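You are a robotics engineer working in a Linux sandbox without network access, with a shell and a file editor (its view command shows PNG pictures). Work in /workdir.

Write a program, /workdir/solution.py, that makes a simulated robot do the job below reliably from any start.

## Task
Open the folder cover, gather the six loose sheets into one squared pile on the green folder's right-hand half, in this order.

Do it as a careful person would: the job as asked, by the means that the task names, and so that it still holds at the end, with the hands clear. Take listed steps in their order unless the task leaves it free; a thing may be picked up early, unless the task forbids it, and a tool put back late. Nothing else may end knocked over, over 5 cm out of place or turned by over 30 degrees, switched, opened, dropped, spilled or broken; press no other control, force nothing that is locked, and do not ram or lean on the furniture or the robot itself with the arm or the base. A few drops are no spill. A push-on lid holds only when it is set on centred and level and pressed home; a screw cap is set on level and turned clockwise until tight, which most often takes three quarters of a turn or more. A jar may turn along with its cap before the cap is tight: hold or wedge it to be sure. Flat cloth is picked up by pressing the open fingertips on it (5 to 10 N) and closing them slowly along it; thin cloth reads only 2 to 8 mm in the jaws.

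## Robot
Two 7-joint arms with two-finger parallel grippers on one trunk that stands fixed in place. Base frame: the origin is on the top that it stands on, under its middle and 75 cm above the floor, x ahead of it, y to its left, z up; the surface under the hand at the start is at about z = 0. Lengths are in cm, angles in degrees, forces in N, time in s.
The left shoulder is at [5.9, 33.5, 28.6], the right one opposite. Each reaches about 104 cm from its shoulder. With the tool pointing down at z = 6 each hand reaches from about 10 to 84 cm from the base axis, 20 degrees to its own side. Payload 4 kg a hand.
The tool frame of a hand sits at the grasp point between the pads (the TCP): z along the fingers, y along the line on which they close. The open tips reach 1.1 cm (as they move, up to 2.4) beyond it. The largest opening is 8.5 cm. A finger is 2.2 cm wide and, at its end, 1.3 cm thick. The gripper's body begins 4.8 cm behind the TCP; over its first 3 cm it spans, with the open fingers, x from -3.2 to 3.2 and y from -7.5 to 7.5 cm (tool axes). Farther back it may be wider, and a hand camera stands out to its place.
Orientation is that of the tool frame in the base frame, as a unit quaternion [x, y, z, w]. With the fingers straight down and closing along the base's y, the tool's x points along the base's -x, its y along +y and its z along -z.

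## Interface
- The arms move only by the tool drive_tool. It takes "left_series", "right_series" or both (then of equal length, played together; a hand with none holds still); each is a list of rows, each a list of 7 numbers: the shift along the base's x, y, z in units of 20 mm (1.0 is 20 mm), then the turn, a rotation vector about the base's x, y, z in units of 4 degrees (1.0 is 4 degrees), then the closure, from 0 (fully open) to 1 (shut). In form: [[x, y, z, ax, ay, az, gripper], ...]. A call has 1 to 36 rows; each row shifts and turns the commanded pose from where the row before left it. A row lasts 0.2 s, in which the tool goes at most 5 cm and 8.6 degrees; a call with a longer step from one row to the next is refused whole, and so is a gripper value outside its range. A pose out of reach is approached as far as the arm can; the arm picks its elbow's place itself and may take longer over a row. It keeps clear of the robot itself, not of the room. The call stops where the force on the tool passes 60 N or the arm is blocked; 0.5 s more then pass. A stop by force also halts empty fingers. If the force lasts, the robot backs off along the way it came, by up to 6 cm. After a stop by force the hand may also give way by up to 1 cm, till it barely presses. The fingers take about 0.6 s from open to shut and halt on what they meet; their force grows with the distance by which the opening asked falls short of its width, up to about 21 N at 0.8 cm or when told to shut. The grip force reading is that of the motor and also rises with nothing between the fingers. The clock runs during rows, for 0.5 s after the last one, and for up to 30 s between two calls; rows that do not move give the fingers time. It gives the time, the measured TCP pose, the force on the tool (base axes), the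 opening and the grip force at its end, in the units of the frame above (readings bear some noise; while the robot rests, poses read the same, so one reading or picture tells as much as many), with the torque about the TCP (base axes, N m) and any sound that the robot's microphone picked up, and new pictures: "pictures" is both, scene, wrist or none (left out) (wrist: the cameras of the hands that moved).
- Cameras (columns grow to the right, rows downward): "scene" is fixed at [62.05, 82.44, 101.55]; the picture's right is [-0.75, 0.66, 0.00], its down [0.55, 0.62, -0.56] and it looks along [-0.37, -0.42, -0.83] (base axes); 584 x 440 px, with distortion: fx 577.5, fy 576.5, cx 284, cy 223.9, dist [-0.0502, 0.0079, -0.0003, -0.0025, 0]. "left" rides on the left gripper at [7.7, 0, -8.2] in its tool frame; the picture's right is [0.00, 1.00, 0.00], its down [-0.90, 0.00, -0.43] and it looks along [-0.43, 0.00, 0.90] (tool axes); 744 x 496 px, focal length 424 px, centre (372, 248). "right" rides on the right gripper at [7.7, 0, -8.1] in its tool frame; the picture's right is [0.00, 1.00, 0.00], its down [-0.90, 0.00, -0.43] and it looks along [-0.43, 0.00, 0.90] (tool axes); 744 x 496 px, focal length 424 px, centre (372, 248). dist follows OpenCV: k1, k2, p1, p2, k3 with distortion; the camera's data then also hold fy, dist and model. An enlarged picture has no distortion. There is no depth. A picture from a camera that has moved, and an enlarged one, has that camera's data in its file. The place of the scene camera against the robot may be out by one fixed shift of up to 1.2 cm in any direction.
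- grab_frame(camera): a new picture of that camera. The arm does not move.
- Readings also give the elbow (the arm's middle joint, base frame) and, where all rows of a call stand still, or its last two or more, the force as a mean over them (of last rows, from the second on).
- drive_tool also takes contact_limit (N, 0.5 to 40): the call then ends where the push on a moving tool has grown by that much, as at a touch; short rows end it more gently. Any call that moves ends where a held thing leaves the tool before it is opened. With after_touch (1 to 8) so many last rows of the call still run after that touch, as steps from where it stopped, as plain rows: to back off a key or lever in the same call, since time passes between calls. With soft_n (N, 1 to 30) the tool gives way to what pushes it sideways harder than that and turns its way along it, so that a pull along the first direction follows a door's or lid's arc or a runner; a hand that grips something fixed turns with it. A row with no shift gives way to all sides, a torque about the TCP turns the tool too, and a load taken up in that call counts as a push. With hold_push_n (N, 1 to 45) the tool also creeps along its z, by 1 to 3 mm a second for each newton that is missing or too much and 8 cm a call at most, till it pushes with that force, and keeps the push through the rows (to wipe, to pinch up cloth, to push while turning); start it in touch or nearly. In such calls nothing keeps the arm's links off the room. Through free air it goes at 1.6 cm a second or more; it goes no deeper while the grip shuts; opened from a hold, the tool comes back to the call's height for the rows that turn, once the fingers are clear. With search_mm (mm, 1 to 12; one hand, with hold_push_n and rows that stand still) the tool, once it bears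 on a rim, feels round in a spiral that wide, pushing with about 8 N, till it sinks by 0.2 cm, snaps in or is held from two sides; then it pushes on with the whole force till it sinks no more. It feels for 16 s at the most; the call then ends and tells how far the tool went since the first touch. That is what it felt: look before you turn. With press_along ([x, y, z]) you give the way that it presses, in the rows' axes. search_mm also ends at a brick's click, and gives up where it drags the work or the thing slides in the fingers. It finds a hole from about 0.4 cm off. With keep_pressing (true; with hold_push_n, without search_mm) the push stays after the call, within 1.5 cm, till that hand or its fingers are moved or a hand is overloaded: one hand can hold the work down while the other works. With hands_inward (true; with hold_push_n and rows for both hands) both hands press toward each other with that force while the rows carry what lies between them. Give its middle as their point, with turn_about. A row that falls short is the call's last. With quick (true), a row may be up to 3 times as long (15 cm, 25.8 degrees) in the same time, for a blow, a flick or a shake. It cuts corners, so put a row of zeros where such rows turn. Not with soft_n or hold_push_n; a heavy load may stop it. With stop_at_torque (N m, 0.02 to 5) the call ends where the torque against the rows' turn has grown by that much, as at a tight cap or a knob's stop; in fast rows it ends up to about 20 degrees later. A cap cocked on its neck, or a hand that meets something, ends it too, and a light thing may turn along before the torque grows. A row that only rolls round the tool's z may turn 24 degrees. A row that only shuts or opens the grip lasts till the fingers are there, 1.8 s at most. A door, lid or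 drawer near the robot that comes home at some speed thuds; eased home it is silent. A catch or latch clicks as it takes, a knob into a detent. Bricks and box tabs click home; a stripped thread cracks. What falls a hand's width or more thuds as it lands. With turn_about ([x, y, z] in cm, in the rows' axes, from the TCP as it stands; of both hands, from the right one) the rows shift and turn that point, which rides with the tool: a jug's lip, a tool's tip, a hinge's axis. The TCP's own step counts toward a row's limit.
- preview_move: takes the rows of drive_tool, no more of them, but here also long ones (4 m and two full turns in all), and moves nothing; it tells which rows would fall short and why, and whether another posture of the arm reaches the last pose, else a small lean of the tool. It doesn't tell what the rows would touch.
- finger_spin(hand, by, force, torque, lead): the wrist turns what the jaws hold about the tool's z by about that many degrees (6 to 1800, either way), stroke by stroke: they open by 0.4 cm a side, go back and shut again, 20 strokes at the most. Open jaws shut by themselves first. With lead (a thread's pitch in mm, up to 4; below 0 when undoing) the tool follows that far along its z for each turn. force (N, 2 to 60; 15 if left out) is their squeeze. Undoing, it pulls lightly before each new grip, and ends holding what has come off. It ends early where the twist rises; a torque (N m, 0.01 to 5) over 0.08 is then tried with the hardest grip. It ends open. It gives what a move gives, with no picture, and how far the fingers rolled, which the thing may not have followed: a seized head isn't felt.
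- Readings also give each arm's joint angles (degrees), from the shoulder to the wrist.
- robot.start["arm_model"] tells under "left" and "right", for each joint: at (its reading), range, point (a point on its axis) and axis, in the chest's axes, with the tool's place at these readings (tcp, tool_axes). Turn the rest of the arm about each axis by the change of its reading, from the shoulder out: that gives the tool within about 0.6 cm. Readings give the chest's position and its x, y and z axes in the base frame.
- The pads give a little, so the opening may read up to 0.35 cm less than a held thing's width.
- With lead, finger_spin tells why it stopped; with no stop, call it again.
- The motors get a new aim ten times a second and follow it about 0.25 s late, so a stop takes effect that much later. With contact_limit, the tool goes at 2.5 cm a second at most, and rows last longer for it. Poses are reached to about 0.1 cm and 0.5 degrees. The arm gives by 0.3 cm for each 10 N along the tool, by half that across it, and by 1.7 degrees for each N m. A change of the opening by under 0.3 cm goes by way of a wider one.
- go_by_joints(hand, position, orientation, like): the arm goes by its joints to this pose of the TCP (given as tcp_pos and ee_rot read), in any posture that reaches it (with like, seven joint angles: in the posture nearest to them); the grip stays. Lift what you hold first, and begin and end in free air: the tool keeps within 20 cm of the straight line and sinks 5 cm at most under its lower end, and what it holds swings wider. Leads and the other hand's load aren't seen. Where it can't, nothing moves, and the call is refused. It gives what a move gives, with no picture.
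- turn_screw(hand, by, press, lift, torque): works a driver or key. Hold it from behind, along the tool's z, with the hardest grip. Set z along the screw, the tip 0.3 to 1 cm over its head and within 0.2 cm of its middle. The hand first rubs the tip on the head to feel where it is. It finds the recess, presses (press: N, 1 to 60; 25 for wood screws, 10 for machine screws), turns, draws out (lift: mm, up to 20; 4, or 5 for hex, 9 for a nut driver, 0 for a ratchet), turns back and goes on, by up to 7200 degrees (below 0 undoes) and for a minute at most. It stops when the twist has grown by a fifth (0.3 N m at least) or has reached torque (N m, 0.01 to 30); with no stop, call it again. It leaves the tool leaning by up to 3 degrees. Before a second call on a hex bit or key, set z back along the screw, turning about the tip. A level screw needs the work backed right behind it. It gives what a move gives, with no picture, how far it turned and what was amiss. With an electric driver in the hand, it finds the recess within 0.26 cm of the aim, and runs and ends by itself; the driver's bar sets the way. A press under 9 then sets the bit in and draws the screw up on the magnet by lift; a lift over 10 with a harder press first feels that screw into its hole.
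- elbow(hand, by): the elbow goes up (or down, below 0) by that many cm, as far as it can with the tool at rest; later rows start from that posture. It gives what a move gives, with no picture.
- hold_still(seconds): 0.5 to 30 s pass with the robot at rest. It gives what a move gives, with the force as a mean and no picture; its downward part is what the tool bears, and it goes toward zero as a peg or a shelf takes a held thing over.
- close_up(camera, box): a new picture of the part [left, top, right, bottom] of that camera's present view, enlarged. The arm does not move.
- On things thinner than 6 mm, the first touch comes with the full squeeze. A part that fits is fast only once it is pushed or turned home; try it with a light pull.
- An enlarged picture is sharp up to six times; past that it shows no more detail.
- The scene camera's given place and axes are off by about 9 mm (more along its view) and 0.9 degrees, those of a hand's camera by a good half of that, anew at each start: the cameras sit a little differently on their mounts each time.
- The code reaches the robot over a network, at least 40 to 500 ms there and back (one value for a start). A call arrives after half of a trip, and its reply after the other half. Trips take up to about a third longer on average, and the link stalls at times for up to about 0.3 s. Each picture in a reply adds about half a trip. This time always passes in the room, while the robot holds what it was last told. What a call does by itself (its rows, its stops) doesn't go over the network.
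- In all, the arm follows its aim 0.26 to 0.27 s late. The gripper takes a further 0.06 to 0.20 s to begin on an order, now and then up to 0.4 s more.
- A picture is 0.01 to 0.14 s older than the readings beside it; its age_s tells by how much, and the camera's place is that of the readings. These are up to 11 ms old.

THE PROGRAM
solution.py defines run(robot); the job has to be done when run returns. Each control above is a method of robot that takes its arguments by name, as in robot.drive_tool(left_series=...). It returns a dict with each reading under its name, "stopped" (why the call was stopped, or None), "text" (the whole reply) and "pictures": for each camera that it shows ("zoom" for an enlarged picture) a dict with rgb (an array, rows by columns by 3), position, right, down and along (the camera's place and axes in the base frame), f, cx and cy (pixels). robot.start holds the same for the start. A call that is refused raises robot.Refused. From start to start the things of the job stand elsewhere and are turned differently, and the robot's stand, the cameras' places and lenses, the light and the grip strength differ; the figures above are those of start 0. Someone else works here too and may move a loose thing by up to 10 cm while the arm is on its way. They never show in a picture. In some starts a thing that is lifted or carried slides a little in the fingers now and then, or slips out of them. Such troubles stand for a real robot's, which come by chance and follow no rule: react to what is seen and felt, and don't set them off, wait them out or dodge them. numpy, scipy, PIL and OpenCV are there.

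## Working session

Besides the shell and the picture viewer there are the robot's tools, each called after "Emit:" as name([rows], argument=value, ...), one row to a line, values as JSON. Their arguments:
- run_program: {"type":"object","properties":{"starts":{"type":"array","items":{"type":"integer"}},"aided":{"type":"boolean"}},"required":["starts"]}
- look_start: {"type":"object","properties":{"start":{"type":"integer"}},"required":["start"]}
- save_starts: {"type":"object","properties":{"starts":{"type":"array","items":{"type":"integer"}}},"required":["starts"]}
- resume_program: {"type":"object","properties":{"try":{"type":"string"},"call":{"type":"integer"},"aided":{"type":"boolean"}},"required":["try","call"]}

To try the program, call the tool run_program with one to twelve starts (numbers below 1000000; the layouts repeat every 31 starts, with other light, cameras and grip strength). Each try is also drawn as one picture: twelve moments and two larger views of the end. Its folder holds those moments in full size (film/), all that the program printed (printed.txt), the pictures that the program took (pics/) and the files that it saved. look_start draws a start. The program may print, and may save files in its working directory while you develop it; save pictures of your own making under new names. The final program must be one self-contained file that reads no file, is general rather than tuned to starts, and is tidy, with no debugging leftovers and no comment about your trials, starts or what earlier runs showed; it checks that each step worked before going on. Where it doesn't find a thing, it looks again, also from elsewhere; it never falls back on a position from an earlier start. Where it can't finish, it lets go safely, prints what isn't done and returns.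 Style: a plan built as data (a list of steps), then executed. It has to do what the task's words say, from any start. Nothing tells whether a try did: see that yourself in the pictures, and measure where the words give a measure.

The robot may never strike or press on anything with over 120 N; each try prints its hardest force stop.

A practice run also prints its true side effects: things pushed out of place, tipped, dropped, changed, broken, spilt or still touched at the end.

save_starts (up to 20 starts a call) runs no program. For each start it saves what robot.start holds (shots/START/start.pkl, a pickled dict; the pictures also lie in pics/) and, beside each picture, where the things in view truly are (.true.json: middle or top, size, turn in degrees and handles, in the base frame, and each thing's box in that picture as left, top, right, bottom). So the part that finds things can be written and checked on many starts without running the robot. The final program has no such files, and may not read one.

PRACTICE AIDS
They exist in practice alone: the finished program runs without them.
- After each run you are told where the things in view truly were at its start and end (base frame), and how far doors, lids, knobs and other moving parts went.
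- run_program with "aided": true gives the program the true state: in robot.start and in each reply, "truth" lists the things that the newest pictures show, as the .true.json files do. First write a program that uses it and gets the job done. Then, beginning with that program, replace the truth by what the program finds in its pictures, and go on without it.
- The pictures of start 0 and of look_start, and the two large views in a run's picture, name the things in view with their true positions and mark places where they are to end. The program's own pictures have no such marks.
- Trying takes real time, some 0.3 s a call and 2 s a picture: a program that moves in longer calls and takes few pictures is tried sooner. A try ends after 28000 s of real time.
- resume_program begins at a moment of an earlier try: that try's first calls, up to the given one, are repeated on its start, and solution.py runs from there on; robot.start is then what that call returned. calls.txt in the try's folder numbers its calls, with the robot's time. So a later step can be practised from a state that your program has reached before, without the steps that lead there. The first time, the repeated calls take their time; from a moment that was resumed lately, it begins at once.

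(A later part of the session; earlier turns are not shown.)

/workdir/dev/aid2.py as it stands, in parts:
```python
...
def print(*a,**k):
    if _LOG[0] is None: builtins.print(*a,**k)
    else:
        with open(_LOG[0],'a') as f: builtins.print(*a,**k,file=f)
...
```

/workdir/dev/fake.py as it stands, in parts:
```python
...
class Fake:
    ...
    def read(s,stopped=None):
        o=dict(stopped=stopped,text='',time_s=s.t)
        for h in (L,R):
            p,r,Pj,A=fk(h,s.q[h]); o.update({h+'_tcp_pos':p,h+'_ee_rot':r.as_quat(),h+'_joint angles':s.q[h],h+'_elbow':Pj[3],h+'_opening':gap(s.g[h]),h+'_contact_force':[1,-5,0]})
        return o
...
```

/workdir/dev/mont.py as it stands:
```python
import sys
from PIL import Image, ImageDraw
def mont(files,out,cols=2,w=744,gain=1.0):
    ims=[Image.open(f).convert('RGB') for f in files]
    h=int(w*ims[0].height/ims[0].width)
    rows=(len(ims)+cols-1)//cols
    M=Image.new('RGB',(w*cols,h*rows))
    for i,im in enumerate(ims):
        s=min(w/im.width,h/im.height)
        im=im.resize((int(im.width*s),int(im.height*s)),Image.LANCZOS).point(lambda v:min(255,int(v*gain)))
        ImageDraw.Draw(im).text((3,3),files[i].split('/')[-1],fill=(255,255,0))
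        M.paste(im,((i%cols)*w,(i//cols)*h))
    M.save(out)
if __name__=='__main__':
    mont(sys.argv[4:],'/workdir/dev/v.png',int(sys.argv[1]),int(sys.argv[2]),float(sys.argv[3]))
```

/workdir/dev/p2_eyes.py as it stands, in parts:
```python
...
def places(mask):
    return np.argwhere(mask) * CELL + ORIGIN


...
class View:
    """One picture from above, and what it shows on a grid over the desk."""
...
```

Emit:
run_program(starts=[0,1,6], aided=true)

```text
start 0: the program ran to its end; ended at 769 s after 280 calls; force stops 0; side effects: none; picture: runs/028_start0/film.png
truly, at the start (base frame, cm): folder cover middle [22.9, 60.3, 0.4], turned to -0.3 degrees (shut 0.0, open 180.0); sheet of paper middle [42.8, 31.5, 0.0]; sheet of paper middle [46.6, 16.7, 0.0]; sheet of paper middle [47.9, -4.7, 0.0]; sheet of paper middle [48.2, 5.4, 0.1]; sheet of paper middle [38.0, 23.5, 0.1]; sheet of paper middle [37.9, 2.8, 0.1]; green folder middle [22.3, 60.6, 0.3], turned 154.0 degrees; right monitor screen middle [42.0, -24.8, 25.2], turned to 1.6 degrees (shut 0.0, open 12.0); right monitor dimmer key middle [24.7, -21.9, 11.8], slid to -0.0 (shut 0.0, open 0.2); right monitor brighter key middle [22.5, -21.8, 11.7], slid to -0.0 (shut 0.0, open 0.2); right monitor power key middle [19.9, -21.7, 11.6], slid to -0.0 (shut 0.0, open 0.2); left monitor screen middle [63.6, 65.4, 25.3], turned to 0.0 degrees (shut 0.0, open 12.0)
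truly, at the end (base frame, cm): folder cover middle [35.3, 52.0, 0.3], turned to 179.0 degrees (shut 0.0, open 180.0); sheet of paper middle [35.2, 28.4, 0.1]; sheet of paper middle [35.2, 28.4, 0.2]; sheet of paper middle [35.2, 28.4, 0.2]; sheet of paper middle [35.2, 28.4, 0.3]; sheet of paper middle [35.2, 28.4, 0.3]; green folder middle [35.7, 28.1, 0.3], turned -89.0 degrees; right monitor power key middle [19.3, -19.0, 12.0], slid to -0.0 (shut 0.0, open 0.2); right monitor brighter key middle [21.9, -19.4, 11.8], slid to -0.0 (shut 0.0, open 0.2); right monitor dimmer key middle [24.0, -19.8, 11.6], slid to -0.0 (shut 0.0, open 0.2); right monitor screen middle [42.3, -23.7, 23.4], turned to -4.0 degrees (shut 0.0, open 12.0); right mouse cord middle [37.1, -24.9, 1.3]; paper clip middle [46.1, -20.3, 1.2], turned 170.0 degrees; right monitor middle [43.3, -25.8, 17.3], turned 170.0 degrees; mouse cord plug middle [42.6, -27.8, 1.5], turned -9.0 degrees; left monitor power key middle [62.6, 42.7, 12.5], slid to -0.0 (shut 0.0, open 0.2)
truly, parts that move: folder cover turns from 0 (shut) to 180 (open) degrees: -0.3 at the start, -0.3 to -0.3 on the way, -0.3 at the end; right monitor screen turns from 0 (shut) to 12 (open) degrees: 1.6 at the start, 1.6 to 1.6 on the way, 1.6 at the end; right monitor dimmer key slides from 0 (shut) to 2 (open) mm: -0 at the start, -0 to -0 on the way, -0 at the end; right monitor brighter key slides from 0 (shut) to 2 (open) mm: -0 at the start, -0 to -0 on the way, -0 at the end; right monitor power key slides from 0 (shut) to 2 (open) mm: -0 at the start, -0 to -0 on the way, -0 at the end; left monitor screen turns from 0 (shut) to 12 (open) degrees: 0 at the start, 0 to 0 on the way, 0 at the end; left monitor brighter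 key slides from 0 (shut) to 2 (open) mm: -0 at the start, -0 to -0 on the way, -0 at the end; left monitor dimmer key slides from 0 (shut) to 2 (open) mm: -0 at the start, -0 to -0 on the way, -0 at the end
log 1

start 1: the program ran to its end; ended at 463 s after 139 calls; force stops 0; side effects: none; picture: runs/028_start1/film.png
truly, at the start (base frame, cm): folder cover middle [23.6, 63.9, 0.4], turned to -0.3 degrees (shut 0.0, open 180.0); sheet of paper middle [47.8, 36.5, 0.0]; sheet of paper middle [51.6, 21.7, 0.0]; sheet of paper middle [52.9, 0.3, 0.0]; sheet of paper middle [53.2, 10.4, 0.1]; sheet of paper middle [43.0, 28.5, 0.1]; sheet of paper middle [42.9, 7.8, 0.1]; green folder middle [23.1, 63.7, 0.3], turned -163.0 degrees; right monitor screen middle [47.0, -19.8, 25.2], turned to 1.6 degrees (shut 0.0, open 12.0); right monitor tilt joint middle [46.8, -22.7, 26.2], turned to 0.0 degrees (shut -5.0, open 22.0); right monitor dimmer key middle [29.7, -16.9, 11.8], slid to -0.0 (shut 0.0, open 0.2); right monitor brighter key middle [27.5, -16.8, 11.7], slid to -0.0 (shut 0.0, open 0.2); right monitor height slide middle [48.0, -24.6, 26.2], slid to 4.67 (shut 0.0, open 10.0); right monitor middle [48.2, -21.9, 17.3], turned 177.0 degrees; paper clip middle [50.3, -16.2, 1.2], turned 177.0 degrees; right mouse cord middle [42.0, -21.4, 1.3]
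truly, at the end (base frame, cm): folder cover middle [23.6, 63.9, 0.4], turned to -0.3 degrees (shut 0.0, open 180.0); sheet of paper middle [48.1, 24.6, 0.0]; sheet of paper middle [47.9, 19.9, 0.1]; sheet of paper middle [43.0, 11.3, 0.1]; sheet of paper middle [45.6, 17.5, 0.1]; sheet of paper middle [41.3, 20.0, 0.1]; sheet of paper middle [33.6, 17.5, 0.2]; green folder middle [23.1, 63.7, 0.3], turned -163.0 degrees; left monitor screen middle [68.6, 70.4, 25.3], turned to 0.0 degrees (shut 0.0, open 12.0); left monitor tilt joint middle [71.5, 70.6, 26.2], turned to 1.7 degrees (shut -5.0, open 22.0); left monitor height slide middle [74.2, 71.1, 26.3], slid to 4.82 (shut 0.0, open 10.0); right monitor screen middle [47.0, -19.8, 25.2], turned to 1.6 degrees (shut 0.0, open 12.0); right monitor tilt joint middle [46.8, -22.7, 26.2], turned to 0.0 degrees (shut -5.0, open 22.0); right monitor height slide middle [48.0, -24.6, 26.2], slid to 4.67 (shut 0.0, open 10.0); right monitor middle [48.2, -21.9, 17.3], turned 177.0 degrees
truly, parts that move: folder cover turns from 0 (shut) to 180 (open) degrees: -0.3 at the start, -0.3 to -0.3 on the way, -0.3 at the end; right monitor screen turns from 0 (shut) to 12 (open) degrees: 1.6 at the start, 1.6 to 1.6 on the way, 1.6 at the end; right monitor tilt joint turns from -5 (shut) to 22 (open) degrees: 0 at the start, 0 to 0 on the way, 0 at the end; right monitor dimmer key slides from 0 (shut) to 2 (open) mm: -0 at the start, -0 to -0 on the way, -0 at the end; right monitor brighter key slides from 0 (shut) to 2 (open) mm: -0 at the start, -0 to -0 on the way, -0 at the end; right monitor height slide slides from 0 (shut) to 100 (open) mm: 46.7 at the start, 46.7 to 46.7 on the way, 46.7 at the end; left monitor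 screen turns from 0 (shut) to 12 (open) degrees: 0 at the start, 0 to 0 on the way, 0 at the end; left monitor tilt joint turns from -5 (shut) to 22 (open) degrees: 1.7 at the start, 1.7 to 1.7 on the way, 1.7 at the end
log 2

start 6: the program ran to its end; ended at 200 s after 73 calls; force stops 0; side effects: folder on the floor; picture: runs/028_start6/film.png
truly, at the start (base frame, cm): folder cover middle [32.6, 37.4, 0.4], turned to -0.3 degrees (shut 0.0, open 180.0); sheet of paper middle [42.8, 11.5, 0.0]; sheet of paper middle [46.6, -3.3, 0.0]; sheet of paper middle [47.9, -24.7, 0.0]; sheet of paper middle [48.2, -14.6, 0.1]; sheet of paper middle [38.0, 3.5, 0.1]; sheet of paper middle [37.9, -17.2, 0.1]; green folder middle [32.1, 37.8, 0.3], turned 149.0 degrees; left monitor screen middle [63.5, 45.4, 25.3], turned to 0.0 degrees (shut 0.0, open 12.0); left monitor power key middle [62.6, 22.7, 12.5], slid to -0.0 (shut 0.0, open 0.2); left monitor tilt joint middle [66.5, 45.6, 26.2], turned to 1.7 degrees (shut -5.0, open 22.0); left monitor brighter key middle [62.4, 25.3, 12.5], slid to -0.0 (shut 0.0, open 0.2); left monitor dimmer key middle [62.3, 27.5, 12.5], slid to -0.0 (shut 0.0, open 0.2); left monitor height slide middle [69.2, 46.1, 26.3], slid to 4.82 (shut 0.0, open 10.0); left key middle [70.1, -0.7, 4.1], slid to -0.0 (shut 0.0, open 0.3); right ctrl key middle [70.1, 1.9, 4.1], slid to -0.0 (shut 0.0, open 0.3)
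truly, at the end (base frame, cm): sheet of paper middle [37.8, 33.1, 0.0]; sheet of paper middle [41.1, 27.8, 0.1]; sheet of paper middle [38.1, 19.6, 0.1]; sheet of paper middle [40.8, 26.0, 0.1]; sheet of paper middle [31.0, 30.3, 0.1]; sheet of paper middle [30.1, 26.4, 0.2]; left monitor power key middle [62.6, 22.7, 12.5], slid to -0.0 (shut 0.0, open 0.2); left monitor screen middle [63.5, 45.4, 25.3], turned to 0.0 degrees (shut 0.0, open 12.0); left monitor brighter key middle [62.4, 25.3, 12.5], slid to -0.0 (shut 0.0, open 0.2); left monitor dimmer key middle [62.3, 27.5, 12.5], slid to -0.0 (shut 0.0, open 0.2); left monitor tilt joint middle [66.5, 45.6, 26.2], turned to 1.7 degrees (shut -5.0, open 22.0); left monitor height slide middle [69.2, 46.1, 26.3], slid to 4.82 (shut 0.0, open 10.0)
truly, parts that move: folder cover turns from 0 (shut) to 180 (open) degrees: -0.3 at the start, -0.3 to -0.3 on the way, -0.3 at the end; left monitor screen turns from 0 (shut) to 12 (open) degrees: 0 at the start, 0 to 0 on the way, 0 at the end; left monitor power key slides from 0 (shut) to 2 (open) mm: -0 at the start, -0 to -0 on the way, -0 at the end; left monitor tilt joint turns from -5 (shut) to 22 (open) degrees: 1.7 at the start, 1.7 to 1.7 on the way, 1.7 at the end; left monitor brighter key slides from 0 (shut) to 2 (open) mm: -0 at the start, -0 to -0 on the way, -0 at the end; left monitor dimmer key slides from 0 (shut) to 2 (open) mm: -0 at the start, -0 to -0 on the way, -0 at the end; left monitor height slide slides from 0 (shut) to 100 (open) mm: 48.2 at the start, 48.2 to 48.2 on the way, 48.2 at the end; left key slides from 0 (shut) to 3 (open) mm: -0 at the start, -0 to -0 on the way, -0 at the end
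log 0
```

```bash
cd /workdir; cat dev/log1.txt
```

```text
start tcp [32.9, 43.24, 47.2]
  look 0 call 11 t33 F(22.0 60.8 a-116.7 shut) P(42.1 30.8 a9.0 o38.88) x22.4..63.2 y-16.6..44.1
      true F(22.3 60.6 a-116.0 c-0.3) P(43.6 12.5 a3.6) spread(10.30 36.20 a18.9) z0.2 n6
Step: draw the farthest sheets in
  look 1 call 22 t58 F(22.0 60.8 a-116.8 shut) P(41.3 32.6 a8.8 o29.33) x18.8..60.0 y-5.9..45.8
      true F(22.3 60.6 a-116.0 c-0.3) P(40.6 19.5 a1.2) spread(10.45 26.98 a16.4) z0.2 n6
Step: push the sheets out of the way
  look 2 call 35 t102 F(22.1 60.8 a-116.7 shut) P(42.1 7.2 a-8.3 o16.49) x18.9..59.8 y-5.9..33.0
      true F(22.3 60.6 a-116.0 c-0.3) P(40.6 13.6 a1.4) spread(10.50 14.30 a16.9) z0.3 n6
Step: clear a place for the folder
  look 3 call 49 t153 F(22.0 60.9 a-116.6 shut) P(41.5 8.8 a-0.8 o9.74) x17.0..57.6 y-2.5..24.4
      true F(22.3 60.6 a-116.0 c-0.3) P(38.7 11.2 a1.7) spread(10.40 5.70 a4.7) z0.3 n6
Step: turn the folder between the hands
  look 4 call 64 t198 F(33.1 45.6 a12.1 shut) P(34.1 13.4 a-0.6 o8.61) x16.6..57.6 y-2.4..24.6
      true F(33.5 45.5 a13.0 c-0.3) P(38.7 11.2 a1.7) spread(10.40 5.70 a4.7) z0.3 n6
Step: open the cover
  look 5 call 89 t264 F(33.1 46.3 a8.3 open) P(32.6 13.1 a-0.4 o10.02) x16.5..57.5 y-2.6..24.5 ov-8.3 rel(-5.37 -32.79 a-8.7)
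      true F(33.6 46.1 a9.0 c179.7) P(38.7 11.2 a1.7) spread(10.40 5.70 a4.7) z0.3 n6 rel(-0.47 -35.25 a-7.3)
Step: draw the sheets away from the things behind them
  look 6 call 102 t300 F(33.2 46.4 a8.4 open) P(32.9 13.3 a-0.4 o5.28) x15.8..51.9 y-2.4..24.5 ov-8.1 rel(-5.22 -32.66 a-8.9)
      true F(33.6 46.1 a9.0 c179.7) P(34.9 11.2 a1.9) spread(5.68 5.65 a4.8) z0.3 n6 rel(-4.18 -34.63 a-7.1)
Step: push the ends of the sheets together
  look 7 call 116 t338 F(33.2 46.3 a8.2 open) P(30.7 9.5 a-0.8 o5.43) x15.0..49.0 y-2.1..25.6 ov-11.8 rel(-7.71 -36.03 a-9.1)
      true F(33.6 46.1 a9.0 c179.7) P(32.5 11.9 a-0.0) spread(3.90 5.88 a4.7) z0.3 n6 rel(-6.46 -33.62 a-9.0)
Step: turn the sheets straight
  look 8 call 139 t411 F(33.3 46.4 a8.4 open) P(30.1 11.0 a-0.6 o3.49) x14.4..48.4 y0.3..21.6 ov-10.4 rel(-8.37 -34.53 a-9.0)
      true F(33.6 46.1 a9.0 c179.7) P(32.1 10.8 a0.0) spread(4.30 0.10 a0.2) z0.3 n6 rel(-7.04 -34.67 a-9.0)
Step: square the pile
  look 9 call 172 t504 F(33.2 46.4 a8.4 open) P(31.9 10.8 a-0.7 o0.19) x17.0..46.9 y0.0..21.5 ov-10.6 rel(-6.43 -35.02 a-9.0)
      true F(33.6 46.1 a9.0 c179.7) P(32.2 10.6 a0.1) spread(0.10 0.05 a0.8) z0.3 n6 rel(-6.91 -34.84 a-8.9)
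  look 10 call 177 t514 F(33.4 46.2 a8.3 open) P(32.0 10.8 a-0.6 o0.33) x17.0..47.0 y-0.2..21.5 ov-10.4 rel(-6.52 -34.85 a-8.9)
      true F(33.6 46.1 a9.0 c179.7) P(32.2 10.6 a0.1) spread(0.10 0.05 a0.8) z0.3 n6 rel(-6.91 -34.84 a-8.9)
Step: square the pile
  look 11 call 210 t601 F(33.3 46.3 a8.3 open) P(31.7 10.7 a-0.5 o0.15) x16.6..46.6 y0.0..21.4 ov-10.7 rel(-6.74 -35.03 a-8.8)
      true F(33.6 46.1 a9.0 c179.7) P(32.1 10.7 a0.1) spread(0.05 0.05 a0.6) z0.3 n6 rel(-7.05 -34.69 a-8.9)
  look 12 call 215 t610 F(33.7 46.3 a8.4 open) P(32.3 10.9 a-0.7 o0.17) x17.4..47.2 y0.1..21.6 ov-10.4 rel(-6.58 -34.85 a-9.1)
      true F(33.6 46.1 a9.0 c179.7) P(32.1 10.7 a0.1) spread(0.05 0.05 a0.6) z0.3 n6 rel(-7.05 -34.69 a-8.9)
Step: set the open folder beside the pile
  look 13 call 226 t637 F(33.1 45.3 a10.7 open) P(32.2 10.8 a-0.5 o0.17) x17.2..47.1 y0.1..21.5 ov0.0 rel(-7.27 -33.71 a-11.2)
      true F(33.1 45.0 a11.0 c179.2) P(32.1 10.7 a0.1) spread(0.05 0.05 a0.6) z0.3 n6 rel(-7.56 -33.43 a-10.9)
Step: bring the pile over the folder's corner
  look 14 call 244 t674 F(33.2 45.3 a10.6 open) P(30.6 22.1 a-0.2 o0.24) x15.6..45.5 y11.4..33.0 ov2.3 rel(-6.82 -22.24 a-10.8)
      true F(33.1 45.0 a11.0 c179.2) P(30.5 22.0 a0.1) spread(0.05 0.10 a0.2) z0.4 n6 rel(-6.97 -22.09 a-10.9)
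Step: slip the folder under the pile
  look 15 call 263 t723 F(35.6 28.3 a0.3 open) P(30.5 22.1 a-0.6 o0.23) x15.5..45.5 y11.3..32.8 ov16.8 rel(-5.20 -6.16 a-0.9)
      true F(35.6 28.1 a1.0 c179.0) P(30.5 21.9 a-0.0) spread(0.05 0.05 a0.4) z0.4 n6 rel(-5.23 -6.08 a-1.0)
Step: slide the pile to the middle of the folder's right-hand half
  look 16 call 280 t768 F(35.7 28.3 a0.1 open) P(35.3 28.5 a0.7 o0.21) x20.2..50.4 y17.6..39.2 ov0.0 rel(-0.40 0.18 a0.6)
      true F(35.7 28.1 a1.0 c179.0) P(35.2 28.4 a1.3) spread(0.05 0.10 a0.2) z0.4 n6 rel(-0.51 0.29 a0.3)
Done: the cover is open and the squared pile lies on the folder's right-hand half.
```

```bash
cd /workdir && cat dev/log2.txt | head -40; cat dev/log0.txt
```

```text
start tcp [16.97, 66.22, 41.97]
  look 0 call 11 t33 F(23.6 64.7 a-73.3 shut) P(47.1 36.0 a9.0 o37.27) x28.4..67.8 y-9.9..49.3
      true F(23.1 63.7 a-73.0 c-0.3) P(48.6 17.5 a3.5) spread(10.30 36.20 a18.9) z0.2 n6
Step: draw the farthest sheets in
  look 1 call 22 t62 F(23.5 64.7 a-73.3 shut) P(43.8 13.2 a-7.2 o29.97) x19.4..62.5 y0.5..52.0
      true F(23.1 63.7 a-73.0 c-0.3) P(42.8 25.6 a-5.5) spread(12.80 29.00 a13.9) z0.2 n6
Step: push the sheets out of the way
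  look 2 call 35 t106 F(23.5 64.6 a-73.2 shut) P(35.1 15.0 a-11.2 o15.62) x18.9..62.6 y0.6..36.6
      true F(23.1 63.7 a-73.0 c-0.3) P(42.8 18.7 a-4.8) spread(13.90 13.53 a13.3) z0.3 n6
Step: push the sheets out of the way
  look 3 call 48 t150 F(23.2 64.6 a-73.4 shut) P(46.7 24.9 a2.0 o14.12) x18.5..62.6 y0.4..36.5
      true F(23.1 63.7 a-73.0 c-0.3) P(42.9 18.6 a-4.9) spread(14.05 13.38 a13.7) z0.3 n6
Step: push the sheets out of the way
  look 4 call 61 t195 F(23.3 64.6 a-73.3 shut) P(43.8 13.0 a-7.1 o14.65) x18.8..62.9 y0.4..36.4
      true F(23.1 63.7 a-73.0 c-0.3) P(42.9 18.5 a-5.0) spread(14.15 13.25 a13.8) z0.3 n6
Did not work: push the sheets out of the way
Step: push the sheets out of the way
  look 5 call 74 t240 F(23.4 64.6 a-73.4 shut) P(46.9 24.8 a1.9 o14.03) x18.6..62.9 y0.4..36.4
      true F(23.1 63.7 a-73.0 c-0.3) P(42.9 18.5 a-5.0) spread(14.15 13.25 a13.8) z0.3 n6
Step: push the sheets out of the way
  look 6 call 87 t283 F(23.2 64.5 a-73.2 shut) P(46.9 24.7 a2.0 o13.86) x18.9..62.8 y0.4..36.3
      true F(23.1 63.7 a-73.0 c-0.3) P(43.0 18.5 a-5.0) spread(14.13 13.30 a13.8) z0.3 n6
Step: push the sheets out of the way
  look 7 call 100 t327 F(23.5 64.8 a-73.3 shut) P(42.7 13.3 a-7.2 o14.69) x19.1..63.5 y0.5..36.4
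      true F(23.1 63.7 a-73.0 c-0.3) P(43.2 18.5 a-5.4) spread(14.40 13.30 a14.7) z0.3 n6
Did not work: push the sheets out of the way
Step: push the sheets out of the way
  look 8 call 113 t372 F(23.3 64.7 a-73.3 shut) P(44.2 12.9 a-7.1 o14.58) x19.1..63.4 y0.3..36.1
      true F(23.1 63.7 a-73.0 c-0.3) P(43.2 18.5 a-5.5) spread(14.40 13.30 a14.6) z0.3 n6
Step: push the sheets out of the way
  look 9 call 126 t417 F(23.2 64.6 a-73.3 shut) P(43.9 12.9 a-7.2 o14.61) x19.1..63.4 y0.3..36.1
      true F(23.1 63.7 a-73.0 c-0.3) P(43.2 18.5 a-5.6) spread(14.42 13.33 a14.8) z0.3 n6
Step: push the sheets out of the way
  look 10 call 139 t462 F(23.4 64.7 a-73.3 shut) P(43.8 13.1 a-7.3 o14.62) x19.4..63.6 y0.4..36.3
      true F(23.1 63.7 a-73.0 c-0.3) P(43.3 18.5 a-5.6) spread(14.45 13.35 a14.8) z0.3 n6
Did not work: push the sheets out of the way
Not done: push the sheets out of the way; slide the folder clear of the sheets; clear a place for the folder; turn the folder between the hands; open the cover; draw the sheets away from the things behind them; push the ends of the sheets together; turn the sheets straight; square the pile; set the open folder beside the pile; bring the pile over the folder's corner; slip the folder under the pile; slide the pile to the middle of the folder's right-hand half
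start tcp [30.99, 33.98, 42.95]
  look 0 call 7 t26 F(32.2 38.0 a-121.3 shut) P(47.8 -23.9 a-7.5 o38.09) x23.0..64.2 y-36.7..24.4
      true F(32.1 37.8 a-121.0 c-0.3) P(43.6 -7.5 a3.6) spread(10.30 36.20 a18.9) z0.2 n6
Step: draw the farthest sheets in
  look 1 call 19 t68 F(32.4 38.0 a-121.3 shut) P(41.9 -12.6 a-7.4 o27.50) x18.5..61.2 y-25.5..24.4
      true F(32.1 37.8 a-121.0 c-0.3) P(40.5 -1.6 a1.2) spread(11.75 25.27 a16.5) z0.2 n6
Step: push the sheets out of the way
  look 2 call 32 t116 F(30.8 38.2 a-126.4 shut) P(39.3 11.0 a9.6 o16.05) x18.5..60.5 y-13.5..24.4
      true F(30.3 37.8 a-126.0 c-0.3) P(39.1 5.5 a2.1) spread(10.60 13.20 a19.0) z0.3 n6
Step: slide the folder clear of the sheets
  look 3 call 47 t145 F(30.7 50.3 a-126.6 shut) P(41.2 10.7 a-10.2 o15.54) x17.8..59.6 y-2.6..35.4
      true F(30.4 50.2 a-127.0 c-0.3) P(38.5 17.0 a-0.4) spread(10.72 13.30 a19.0) z0.3 n6
Step: slide the folder clear of the sheets
  look 4 call 62 t175 F(30.8 61.5 a-126.7 shut) P(40.9 32.2 a-0.3 o16.15) x14.5..57.5 y5.1..43.8
      true F(30.5 61.4 a-127.0 c-0.3) P(36.5 26.8 a-8.0) spread(10.98 13.45 a19.0) z0.3 n6
Step: slide the folder clear of the sheets
Trouble: no folder is to be seen
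Not done: draw the farthest sheets in; push the sheets out of the way; slide the folder clear of the sheets; clear a place for the folder; turn the folder between the hands; open the cover; draw the sheets away from the things behind them; push the ends of the sheets together; turn the sheets straight; square the pile; set the open folder beside the pile; bring the pile over the folder's corner; slip the folder under the pile; slide the pile to the middle of the folder's right-hand half
```

View /workdir/runs/028_start0/film.png

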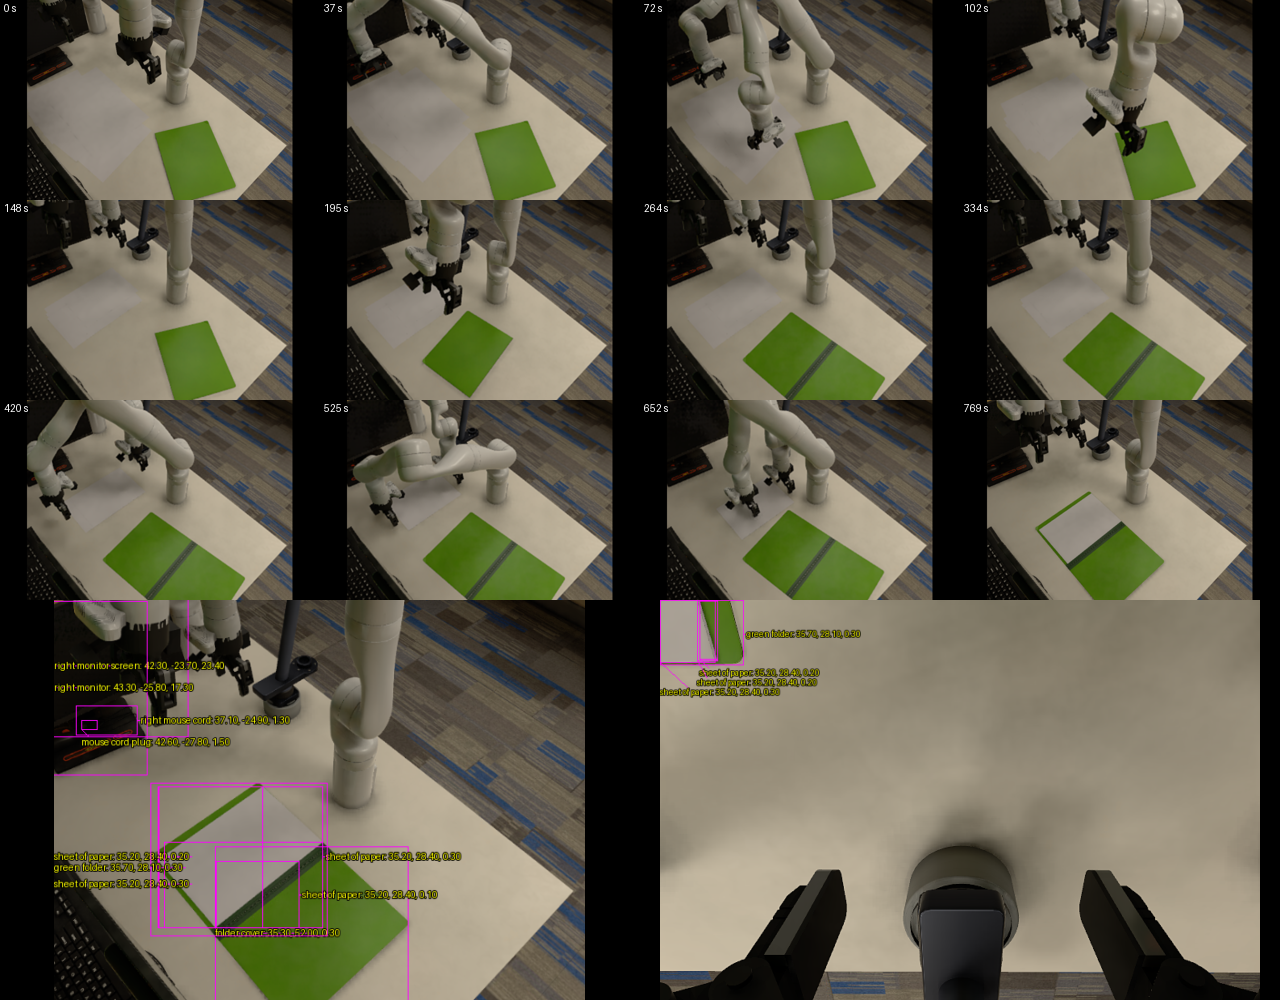

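```bash
cd /workdir && python - <<'EOF'
import pickle,glob
for f in sorted(glob.glob('dev/pics/1_*.pkl')):
    shots,_=pickle.load(open(f,'rb')); o=[]
    for p,tr in shots:
        for t in tr:
            if t['name'] in('right monitor','right monitor screen'): o.append((t['name'][-6:],t['centre'],t.get('yaw'),t.get('now')))
    print(f[-9:],o[:2])
EOF
sed -n 60,92p runs/028_start0/calls.txt | cut -c1-200
```

```text
/1_00.pkl [('screen', [42.0, -24.8, 25.2], None, 1.6), ('screen', [42.0, -24.8, 25.2], None, 1.6)]
/1_01.pkl [('screen', [42.0, -24.8, 25.2], None, 1.6), ('onitor', [43.2, -26.9, 17.3], 177.0, None)]
/1_02.pkl [('screen', [42.4, -23.8, 24.0], None, 2.5), ('onitor', [43.3, -25.9, 17.3], 171.0, None)]
/1_03.pkl [('screen', [42.4, -23.7, 23.9], None, 2.5), ('onitor', [43.3, -25.9, 17.3], 171.0, None)]
/1_04.pkl [('screen', [42.4, -23.7, 23.9], None, 2.5), ('screen', [42.4, -23.7, 23.9], None, 2.5)]
/1_05.pkl [('screen', [42.3, -23.7, 23.9], None, -2.6), ('screen', [42.3, -23.7, 23.9], None, -2.6)]
/1_06.pkl [('screen', [42.3, -23.7, 23.9], None, -2.6), ('onitor', [43.3, -25.8, 17.3], 170.0, None)]
/1_07.pkl [('screen', [42.3, -23.7, 23.9], None, -2.6), ('onitor', [43.3, -25.8, 17.3], 170.0, None)]
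/1_08.pkl [('screen', [42.3, -23.7, 23.9], None, -2.6), ('onitor', [43.3, -25.8, 17.3], 170.0, None)]
/1_09.pkl [('screen', [42.3, -23.7, 23.9], None, -2.6), ('onitor', [43.3, -25.8, 17.3], 170.0, None)]
/1_10.pkl [('screen', [42.3, -23.7, 23.9], None, -2.6), ('screen', [42.3, -23.7, 23.9], None, -2.6)]
/1_11.pkl [('screen', [42.3, -23.7, 23.9], None, -2.6), ('onitor', [43.3, -25.8, 17.3], 170.0, None)]
/1_12.pkl [('screen', [42.3, -23.7, 23.9], None, -2.6), ('screen', [42.3, -23.7, 23.9], None, -2.6)]
/1_13.pkl [('screen', [42.3, -23.7, 23.9], None, -2.6), ('screen', [42.3, -23.7, 23.9], None, -2.6)]
/1_14.pkl [('screen', [42.3, -23.7, 23.9], None, -2.6), ('onitor', [43.3, -25.8, 17.3], 170.0, None)]
/1_15.pkl [('screen', [42.3, -23.7, 23.9], None, -2.6), ('screen', [42.3, -23.7, 23.9], None, -2.6)]
/1_16.pkl [('screen', [42.3, -23.7, 23.4], None, -4.0), ('screen', [42.3, -23.7, 23.4], None, -4.0)]
60 191.9 s grab_frame
61 195.0 s drive_tool
62 195.2 s grab_frame
63 198.1 s drive_tool
64 198.3 s grab_frame
65 203.3 s drive_tool
66 204.3 s drive_tool
67 206.8 s drive_tool
68 208.8 s drive_tool
69 212.1 s go_by_joints
70 213.2 s drive_tool
71 215.1 s drive_tool
72 221.3 s drive_tool
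73 223.6 s drive_tool
74 225.1 s drive_tool
75 226.7 s drive_tool
76 228.2 s drive_tool
77 229.7 s drive_tool
78 234.5 s drive_tool
79 237.2 s drive_tool
80 240.6 s drive_tool
81 243.3 s drive_tool
82 248.6 s drive_tool
83 252.8 s drive_tool
84 256.6 s go_by_joints
85 259.8 s go_by_joints
86 261.1 s drive_tool
87 261.3 s grab_frame
88 264.2 s drive_tool
89 264.4 s grab_frame
90 270.5 s drive_tool
91 273.1 s go_by_joints
92 274.6 s drive_tool
```

```bash
cd /workdir && cat > dev/lv.py <<'EOF'
# python dev/lv.py k_nn ... : label charts of saved looks
import sys,pickle
for f_ in ('p1_arms','p2_eyes'): exec(open('/workdir/dev/%s.py'%f_).read())
def load(name):
    shots,(sc,off)=pickle.load(open('/workdir/dev/%s.pkl'%(name if '/' in name else 'pics/'+name),'rb')); out=[]
    for p,tr in shots:
        p=dict(p); p['rgb']=cv2.imdecode(p['rgb'],1); out.append((View(p,sc,off),tr))
    return out
if __name__=='__main__':
    rows=[]
    for n in sys.argv[1:]:
        for v,tr in load(n):
            pal=np.array([[0,0,0],[150,120,80],[255,255,255],[0,200,0]],np.uint8)
            rgb=np.clip(v.picture['rgb']*1.0,0,255).astype(np.uint8)
            rows.append(cv2.resize(np.hstack([rgb,pal[v.labels]]),None,fx=.45,fy=.45,interpolation=cv2.INTER_AREA))
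            d=places(v.desk); print(n,'y %.0f'%v.y,'desk y max %.1f'%d[:,1].max(),'99.5%% %.1f'%np.percentile(d[:,1],99.5))
    if len(rows)%2: rows.append(rows[0]*0)
    cv2.imwrite('/workdir/dev/v.png',np.vstack([np.hstack(rows[i:i+2]) for i in range(0,len(rows),2)])[...,::-1])
EOF
python dev/lv.py 0_02 0_03 0_04 1_16 1_14
```

```text
0_02 y 3 desk y max 56.0 99.5% 53.8
0_02 y 38 desk y max 64.1 99.5% 63.5
0_03 y 38 desk y max 64.1 99.5% 63.2
0_03 y 50 desk y max 64.0 99.5% 63.5
0_03 y 5 desk y max 59.0 99.5% 56.8
0_03 y 16 desk y max 64.0 99.5% 62.6
0_04 y 50 desk y max 64.2 99.5% 63.4
0_04 y 61 desk y max 64.1 99.5% 63.2
0_04 y 17 desk y max 63.6 99.5% 61.4
0_04 y 24 desk y max 63.8 99.5% 62.4
1_16 y 36 desk y max 84.0 99.5% 83.1
1_16 y 22 desk y max 76.0 99.5% 73.6
1_14 y 11 desk y max 65.1 99.5% 62.9
1_14 y 22 desk y max 76.0 99.5% 73.5
1_14 y 50 desk y max 91.4 99.5% 83.4
```

View /workdir/dev/v.png

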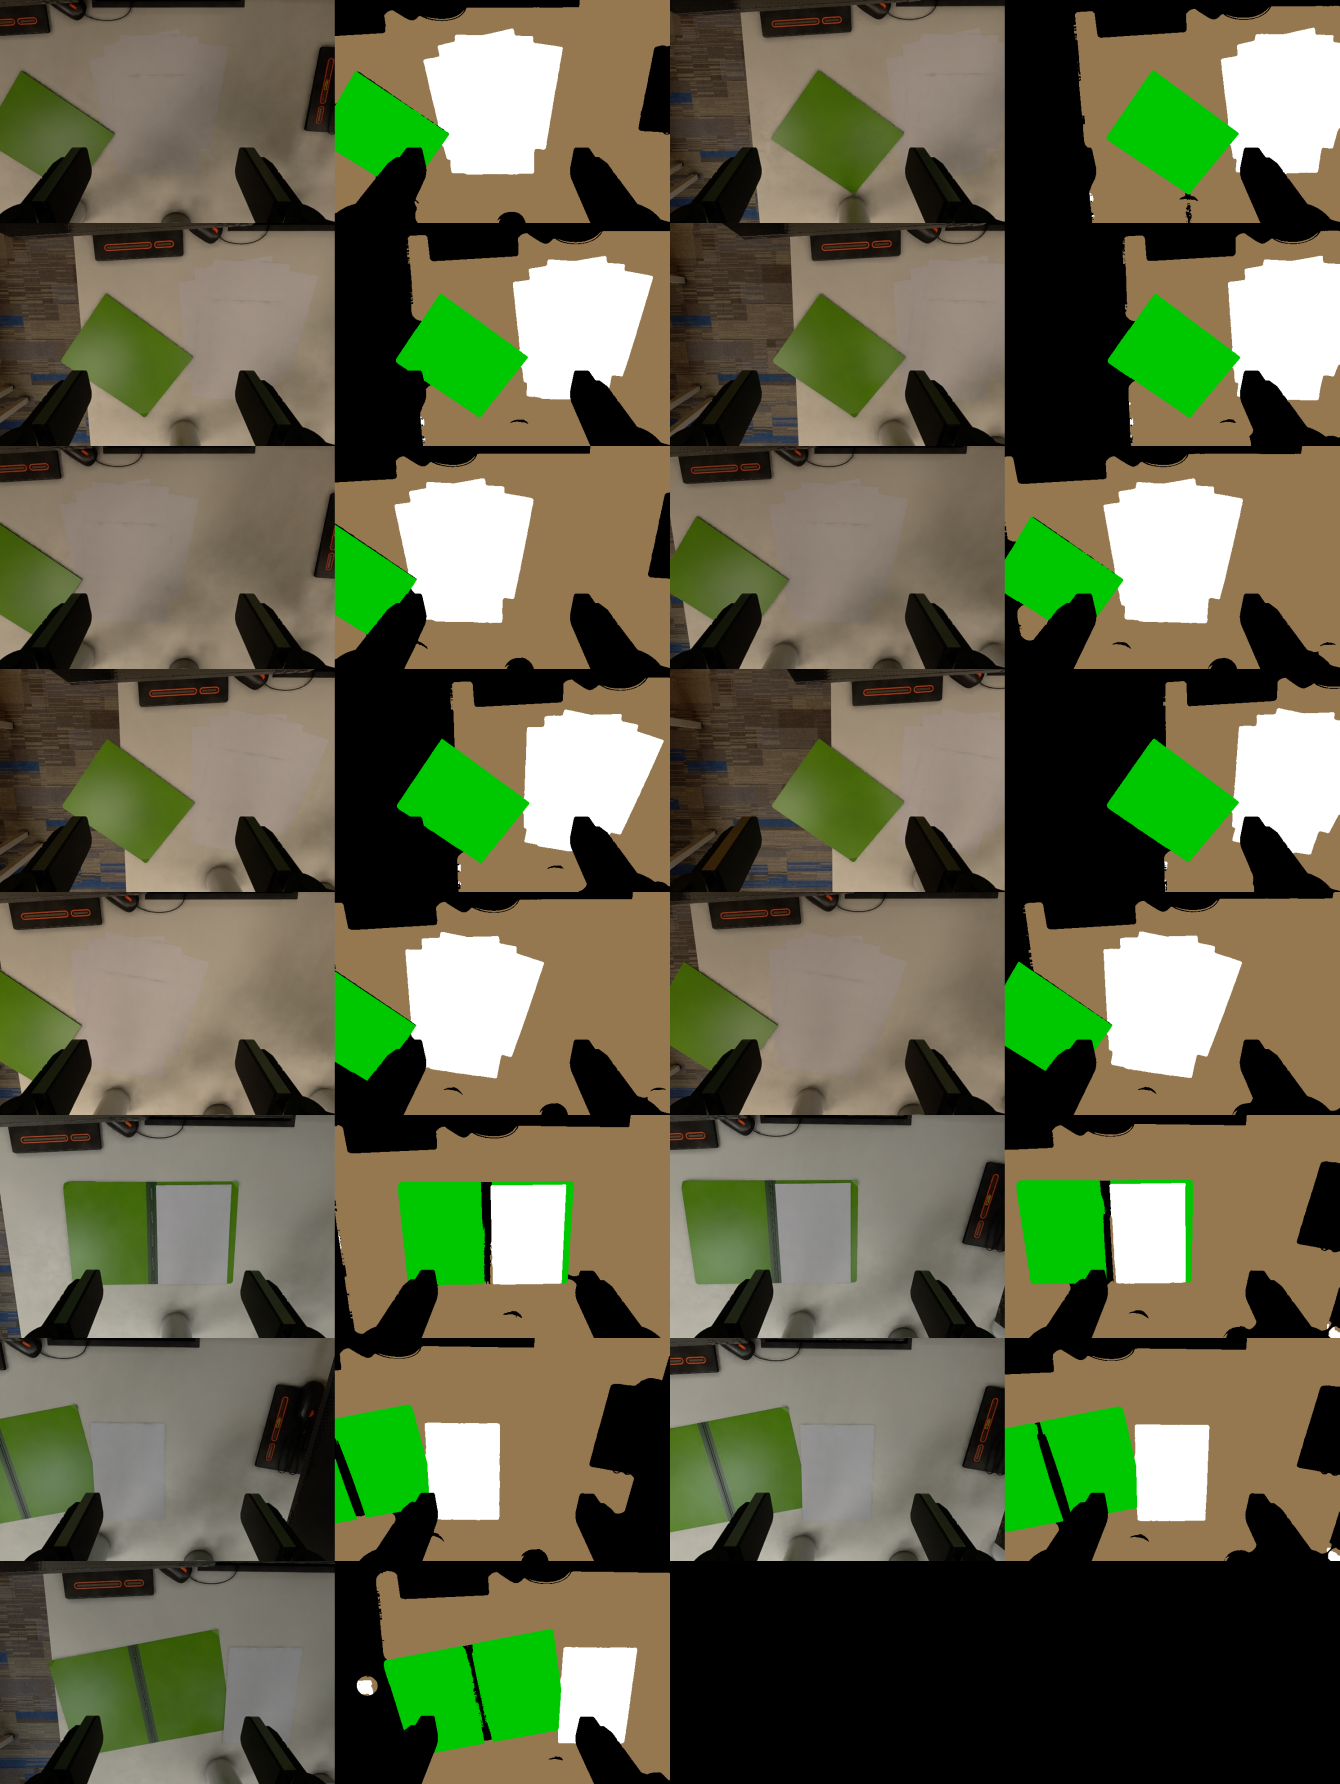

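```bash
cd /workdir && ls runs/028_start0/film; python dev/mont.py 2 660 1.5 runs/028_start0/film/01* runs/028_start0/film/02* runs/028_start0/film/03* runs/028_start0/film/04*; sed -n 20,36p runs/028_start0/calls.txt; sed -n 23,67p dev/work.py
```

```text
00_0s.png
01_37s.png
02_72s.png
03_102s.png
04_148s.png
05_195s.png
06_264s.png
07_334s.png
08_420s.png
09_525s.png
10_652s.png
11_769s.png
20 53.9 s grab_frame
21 58.1 s drive_tool
22 58.3 s grab_frame
23 62.2 s drive_tool
24 71.4 s go_by_joints
25 72.3 s drive_tool
26 75.5 s drive_tool
27 77.4 s drive_tool
28 82.5 s drive_tool
29 83.7 s drive_tool
30 92.9 s go_by_joints
31 96.2 s go_by_joints
32 97.5 s drive_tool
33 97.7 s grab_frame
34 101.9 s drive_tool
35 102.1 s grab_frame
36 106.7 s drive_tool
    def park(self):
        self.arms.travel(right=dict(at=[17, 0, 16], yaw=-180, **UPRIGHT)); elb(self.arms, 'parked')

    def land(self, spots, grip=0.0, surface=0.0, force=4):
        """Sets the fingertips of each hand down at its (place, yaw, lean) and lets them bear on the surface."""
        z = tip(grip) + surface
        poses = {hand: dict(at=[*place, HOVER], yaw=yaw, lean=lean, roll=0, grip=grip) for hand, (place, yaw, lean) in spots.items()}
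        self.arms.travel(**poses)
        self.arms.move(**{hand: [dict(pose, z=z + 0.8, rows=4), dict(z=z + 0.25, rows=2)] for hand, pose in poses.items()})
        self.slide(force, **{hand: [dict(rows=5)] for hand in spots})

    def slide(self, force, **ways):
        self.arms.move(**ways, hold_push_n=force, press_along=DOWN)

    # ---- making room
    def sweep(self):
        arms = self.arms
        points = self.eyes.paper()
        middle = (points.min(0) + points.max(0)) / 2
        self.pile_spot = np.array([36, np.clip(middle[1] - 4, 5, 10)])
        self.base_spot = self.pile_spot + [-3, 33]
        if arms.last['right_joint angles'][5] < 0:
            arms.travel(right=dict(z=40))
        spot = self.eyes.paper_end(-1, middle[0])
        hand = L if spot[1] > -12.5 else R
        if hand == L:
            self.park()
        self.land({hand: (spot, -90, 0)}, surface=0.1)
        self.slide(3, **{hand: [dict(at=[self.pile_spot[0] + 2, spot[1] + 11], rows=12)]})
        self.rise()
        shp(arms, 'drawn in')
        points = self.eyes.paper()
        x = points[:, 0].mean()
        if hand == L:
            arms.travel(left=dict(at=[x, 30, HOVER]))
        ends = {hand: self.eyes.paper_end(side, x) for hand, side in SIDES}
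        self.land({hand: (ends[hand], -90, 0) for hand in ends}, surface=0.1)
        near = np.array([ends[R][0], np.clip(self.pile_spot[1] - 12, ends[R][1], ends[R][1] + 12)])
        self.slide(3, right=[dict(at=near, rows=22)], left=[dict(at=near + [0, 27])])
        self.rise()
        shp(arms, 'pressed')
        centre, yaw = self.eyes.folder()
        short = self.eyes.paper()[:, 1].max() + 5 - centre[1] + FOLDER / 2 @ abs(unit(yaw))
        if short > 0:
            self.steer_folder(centre, centre + [0, short + 1], 0, None)
```

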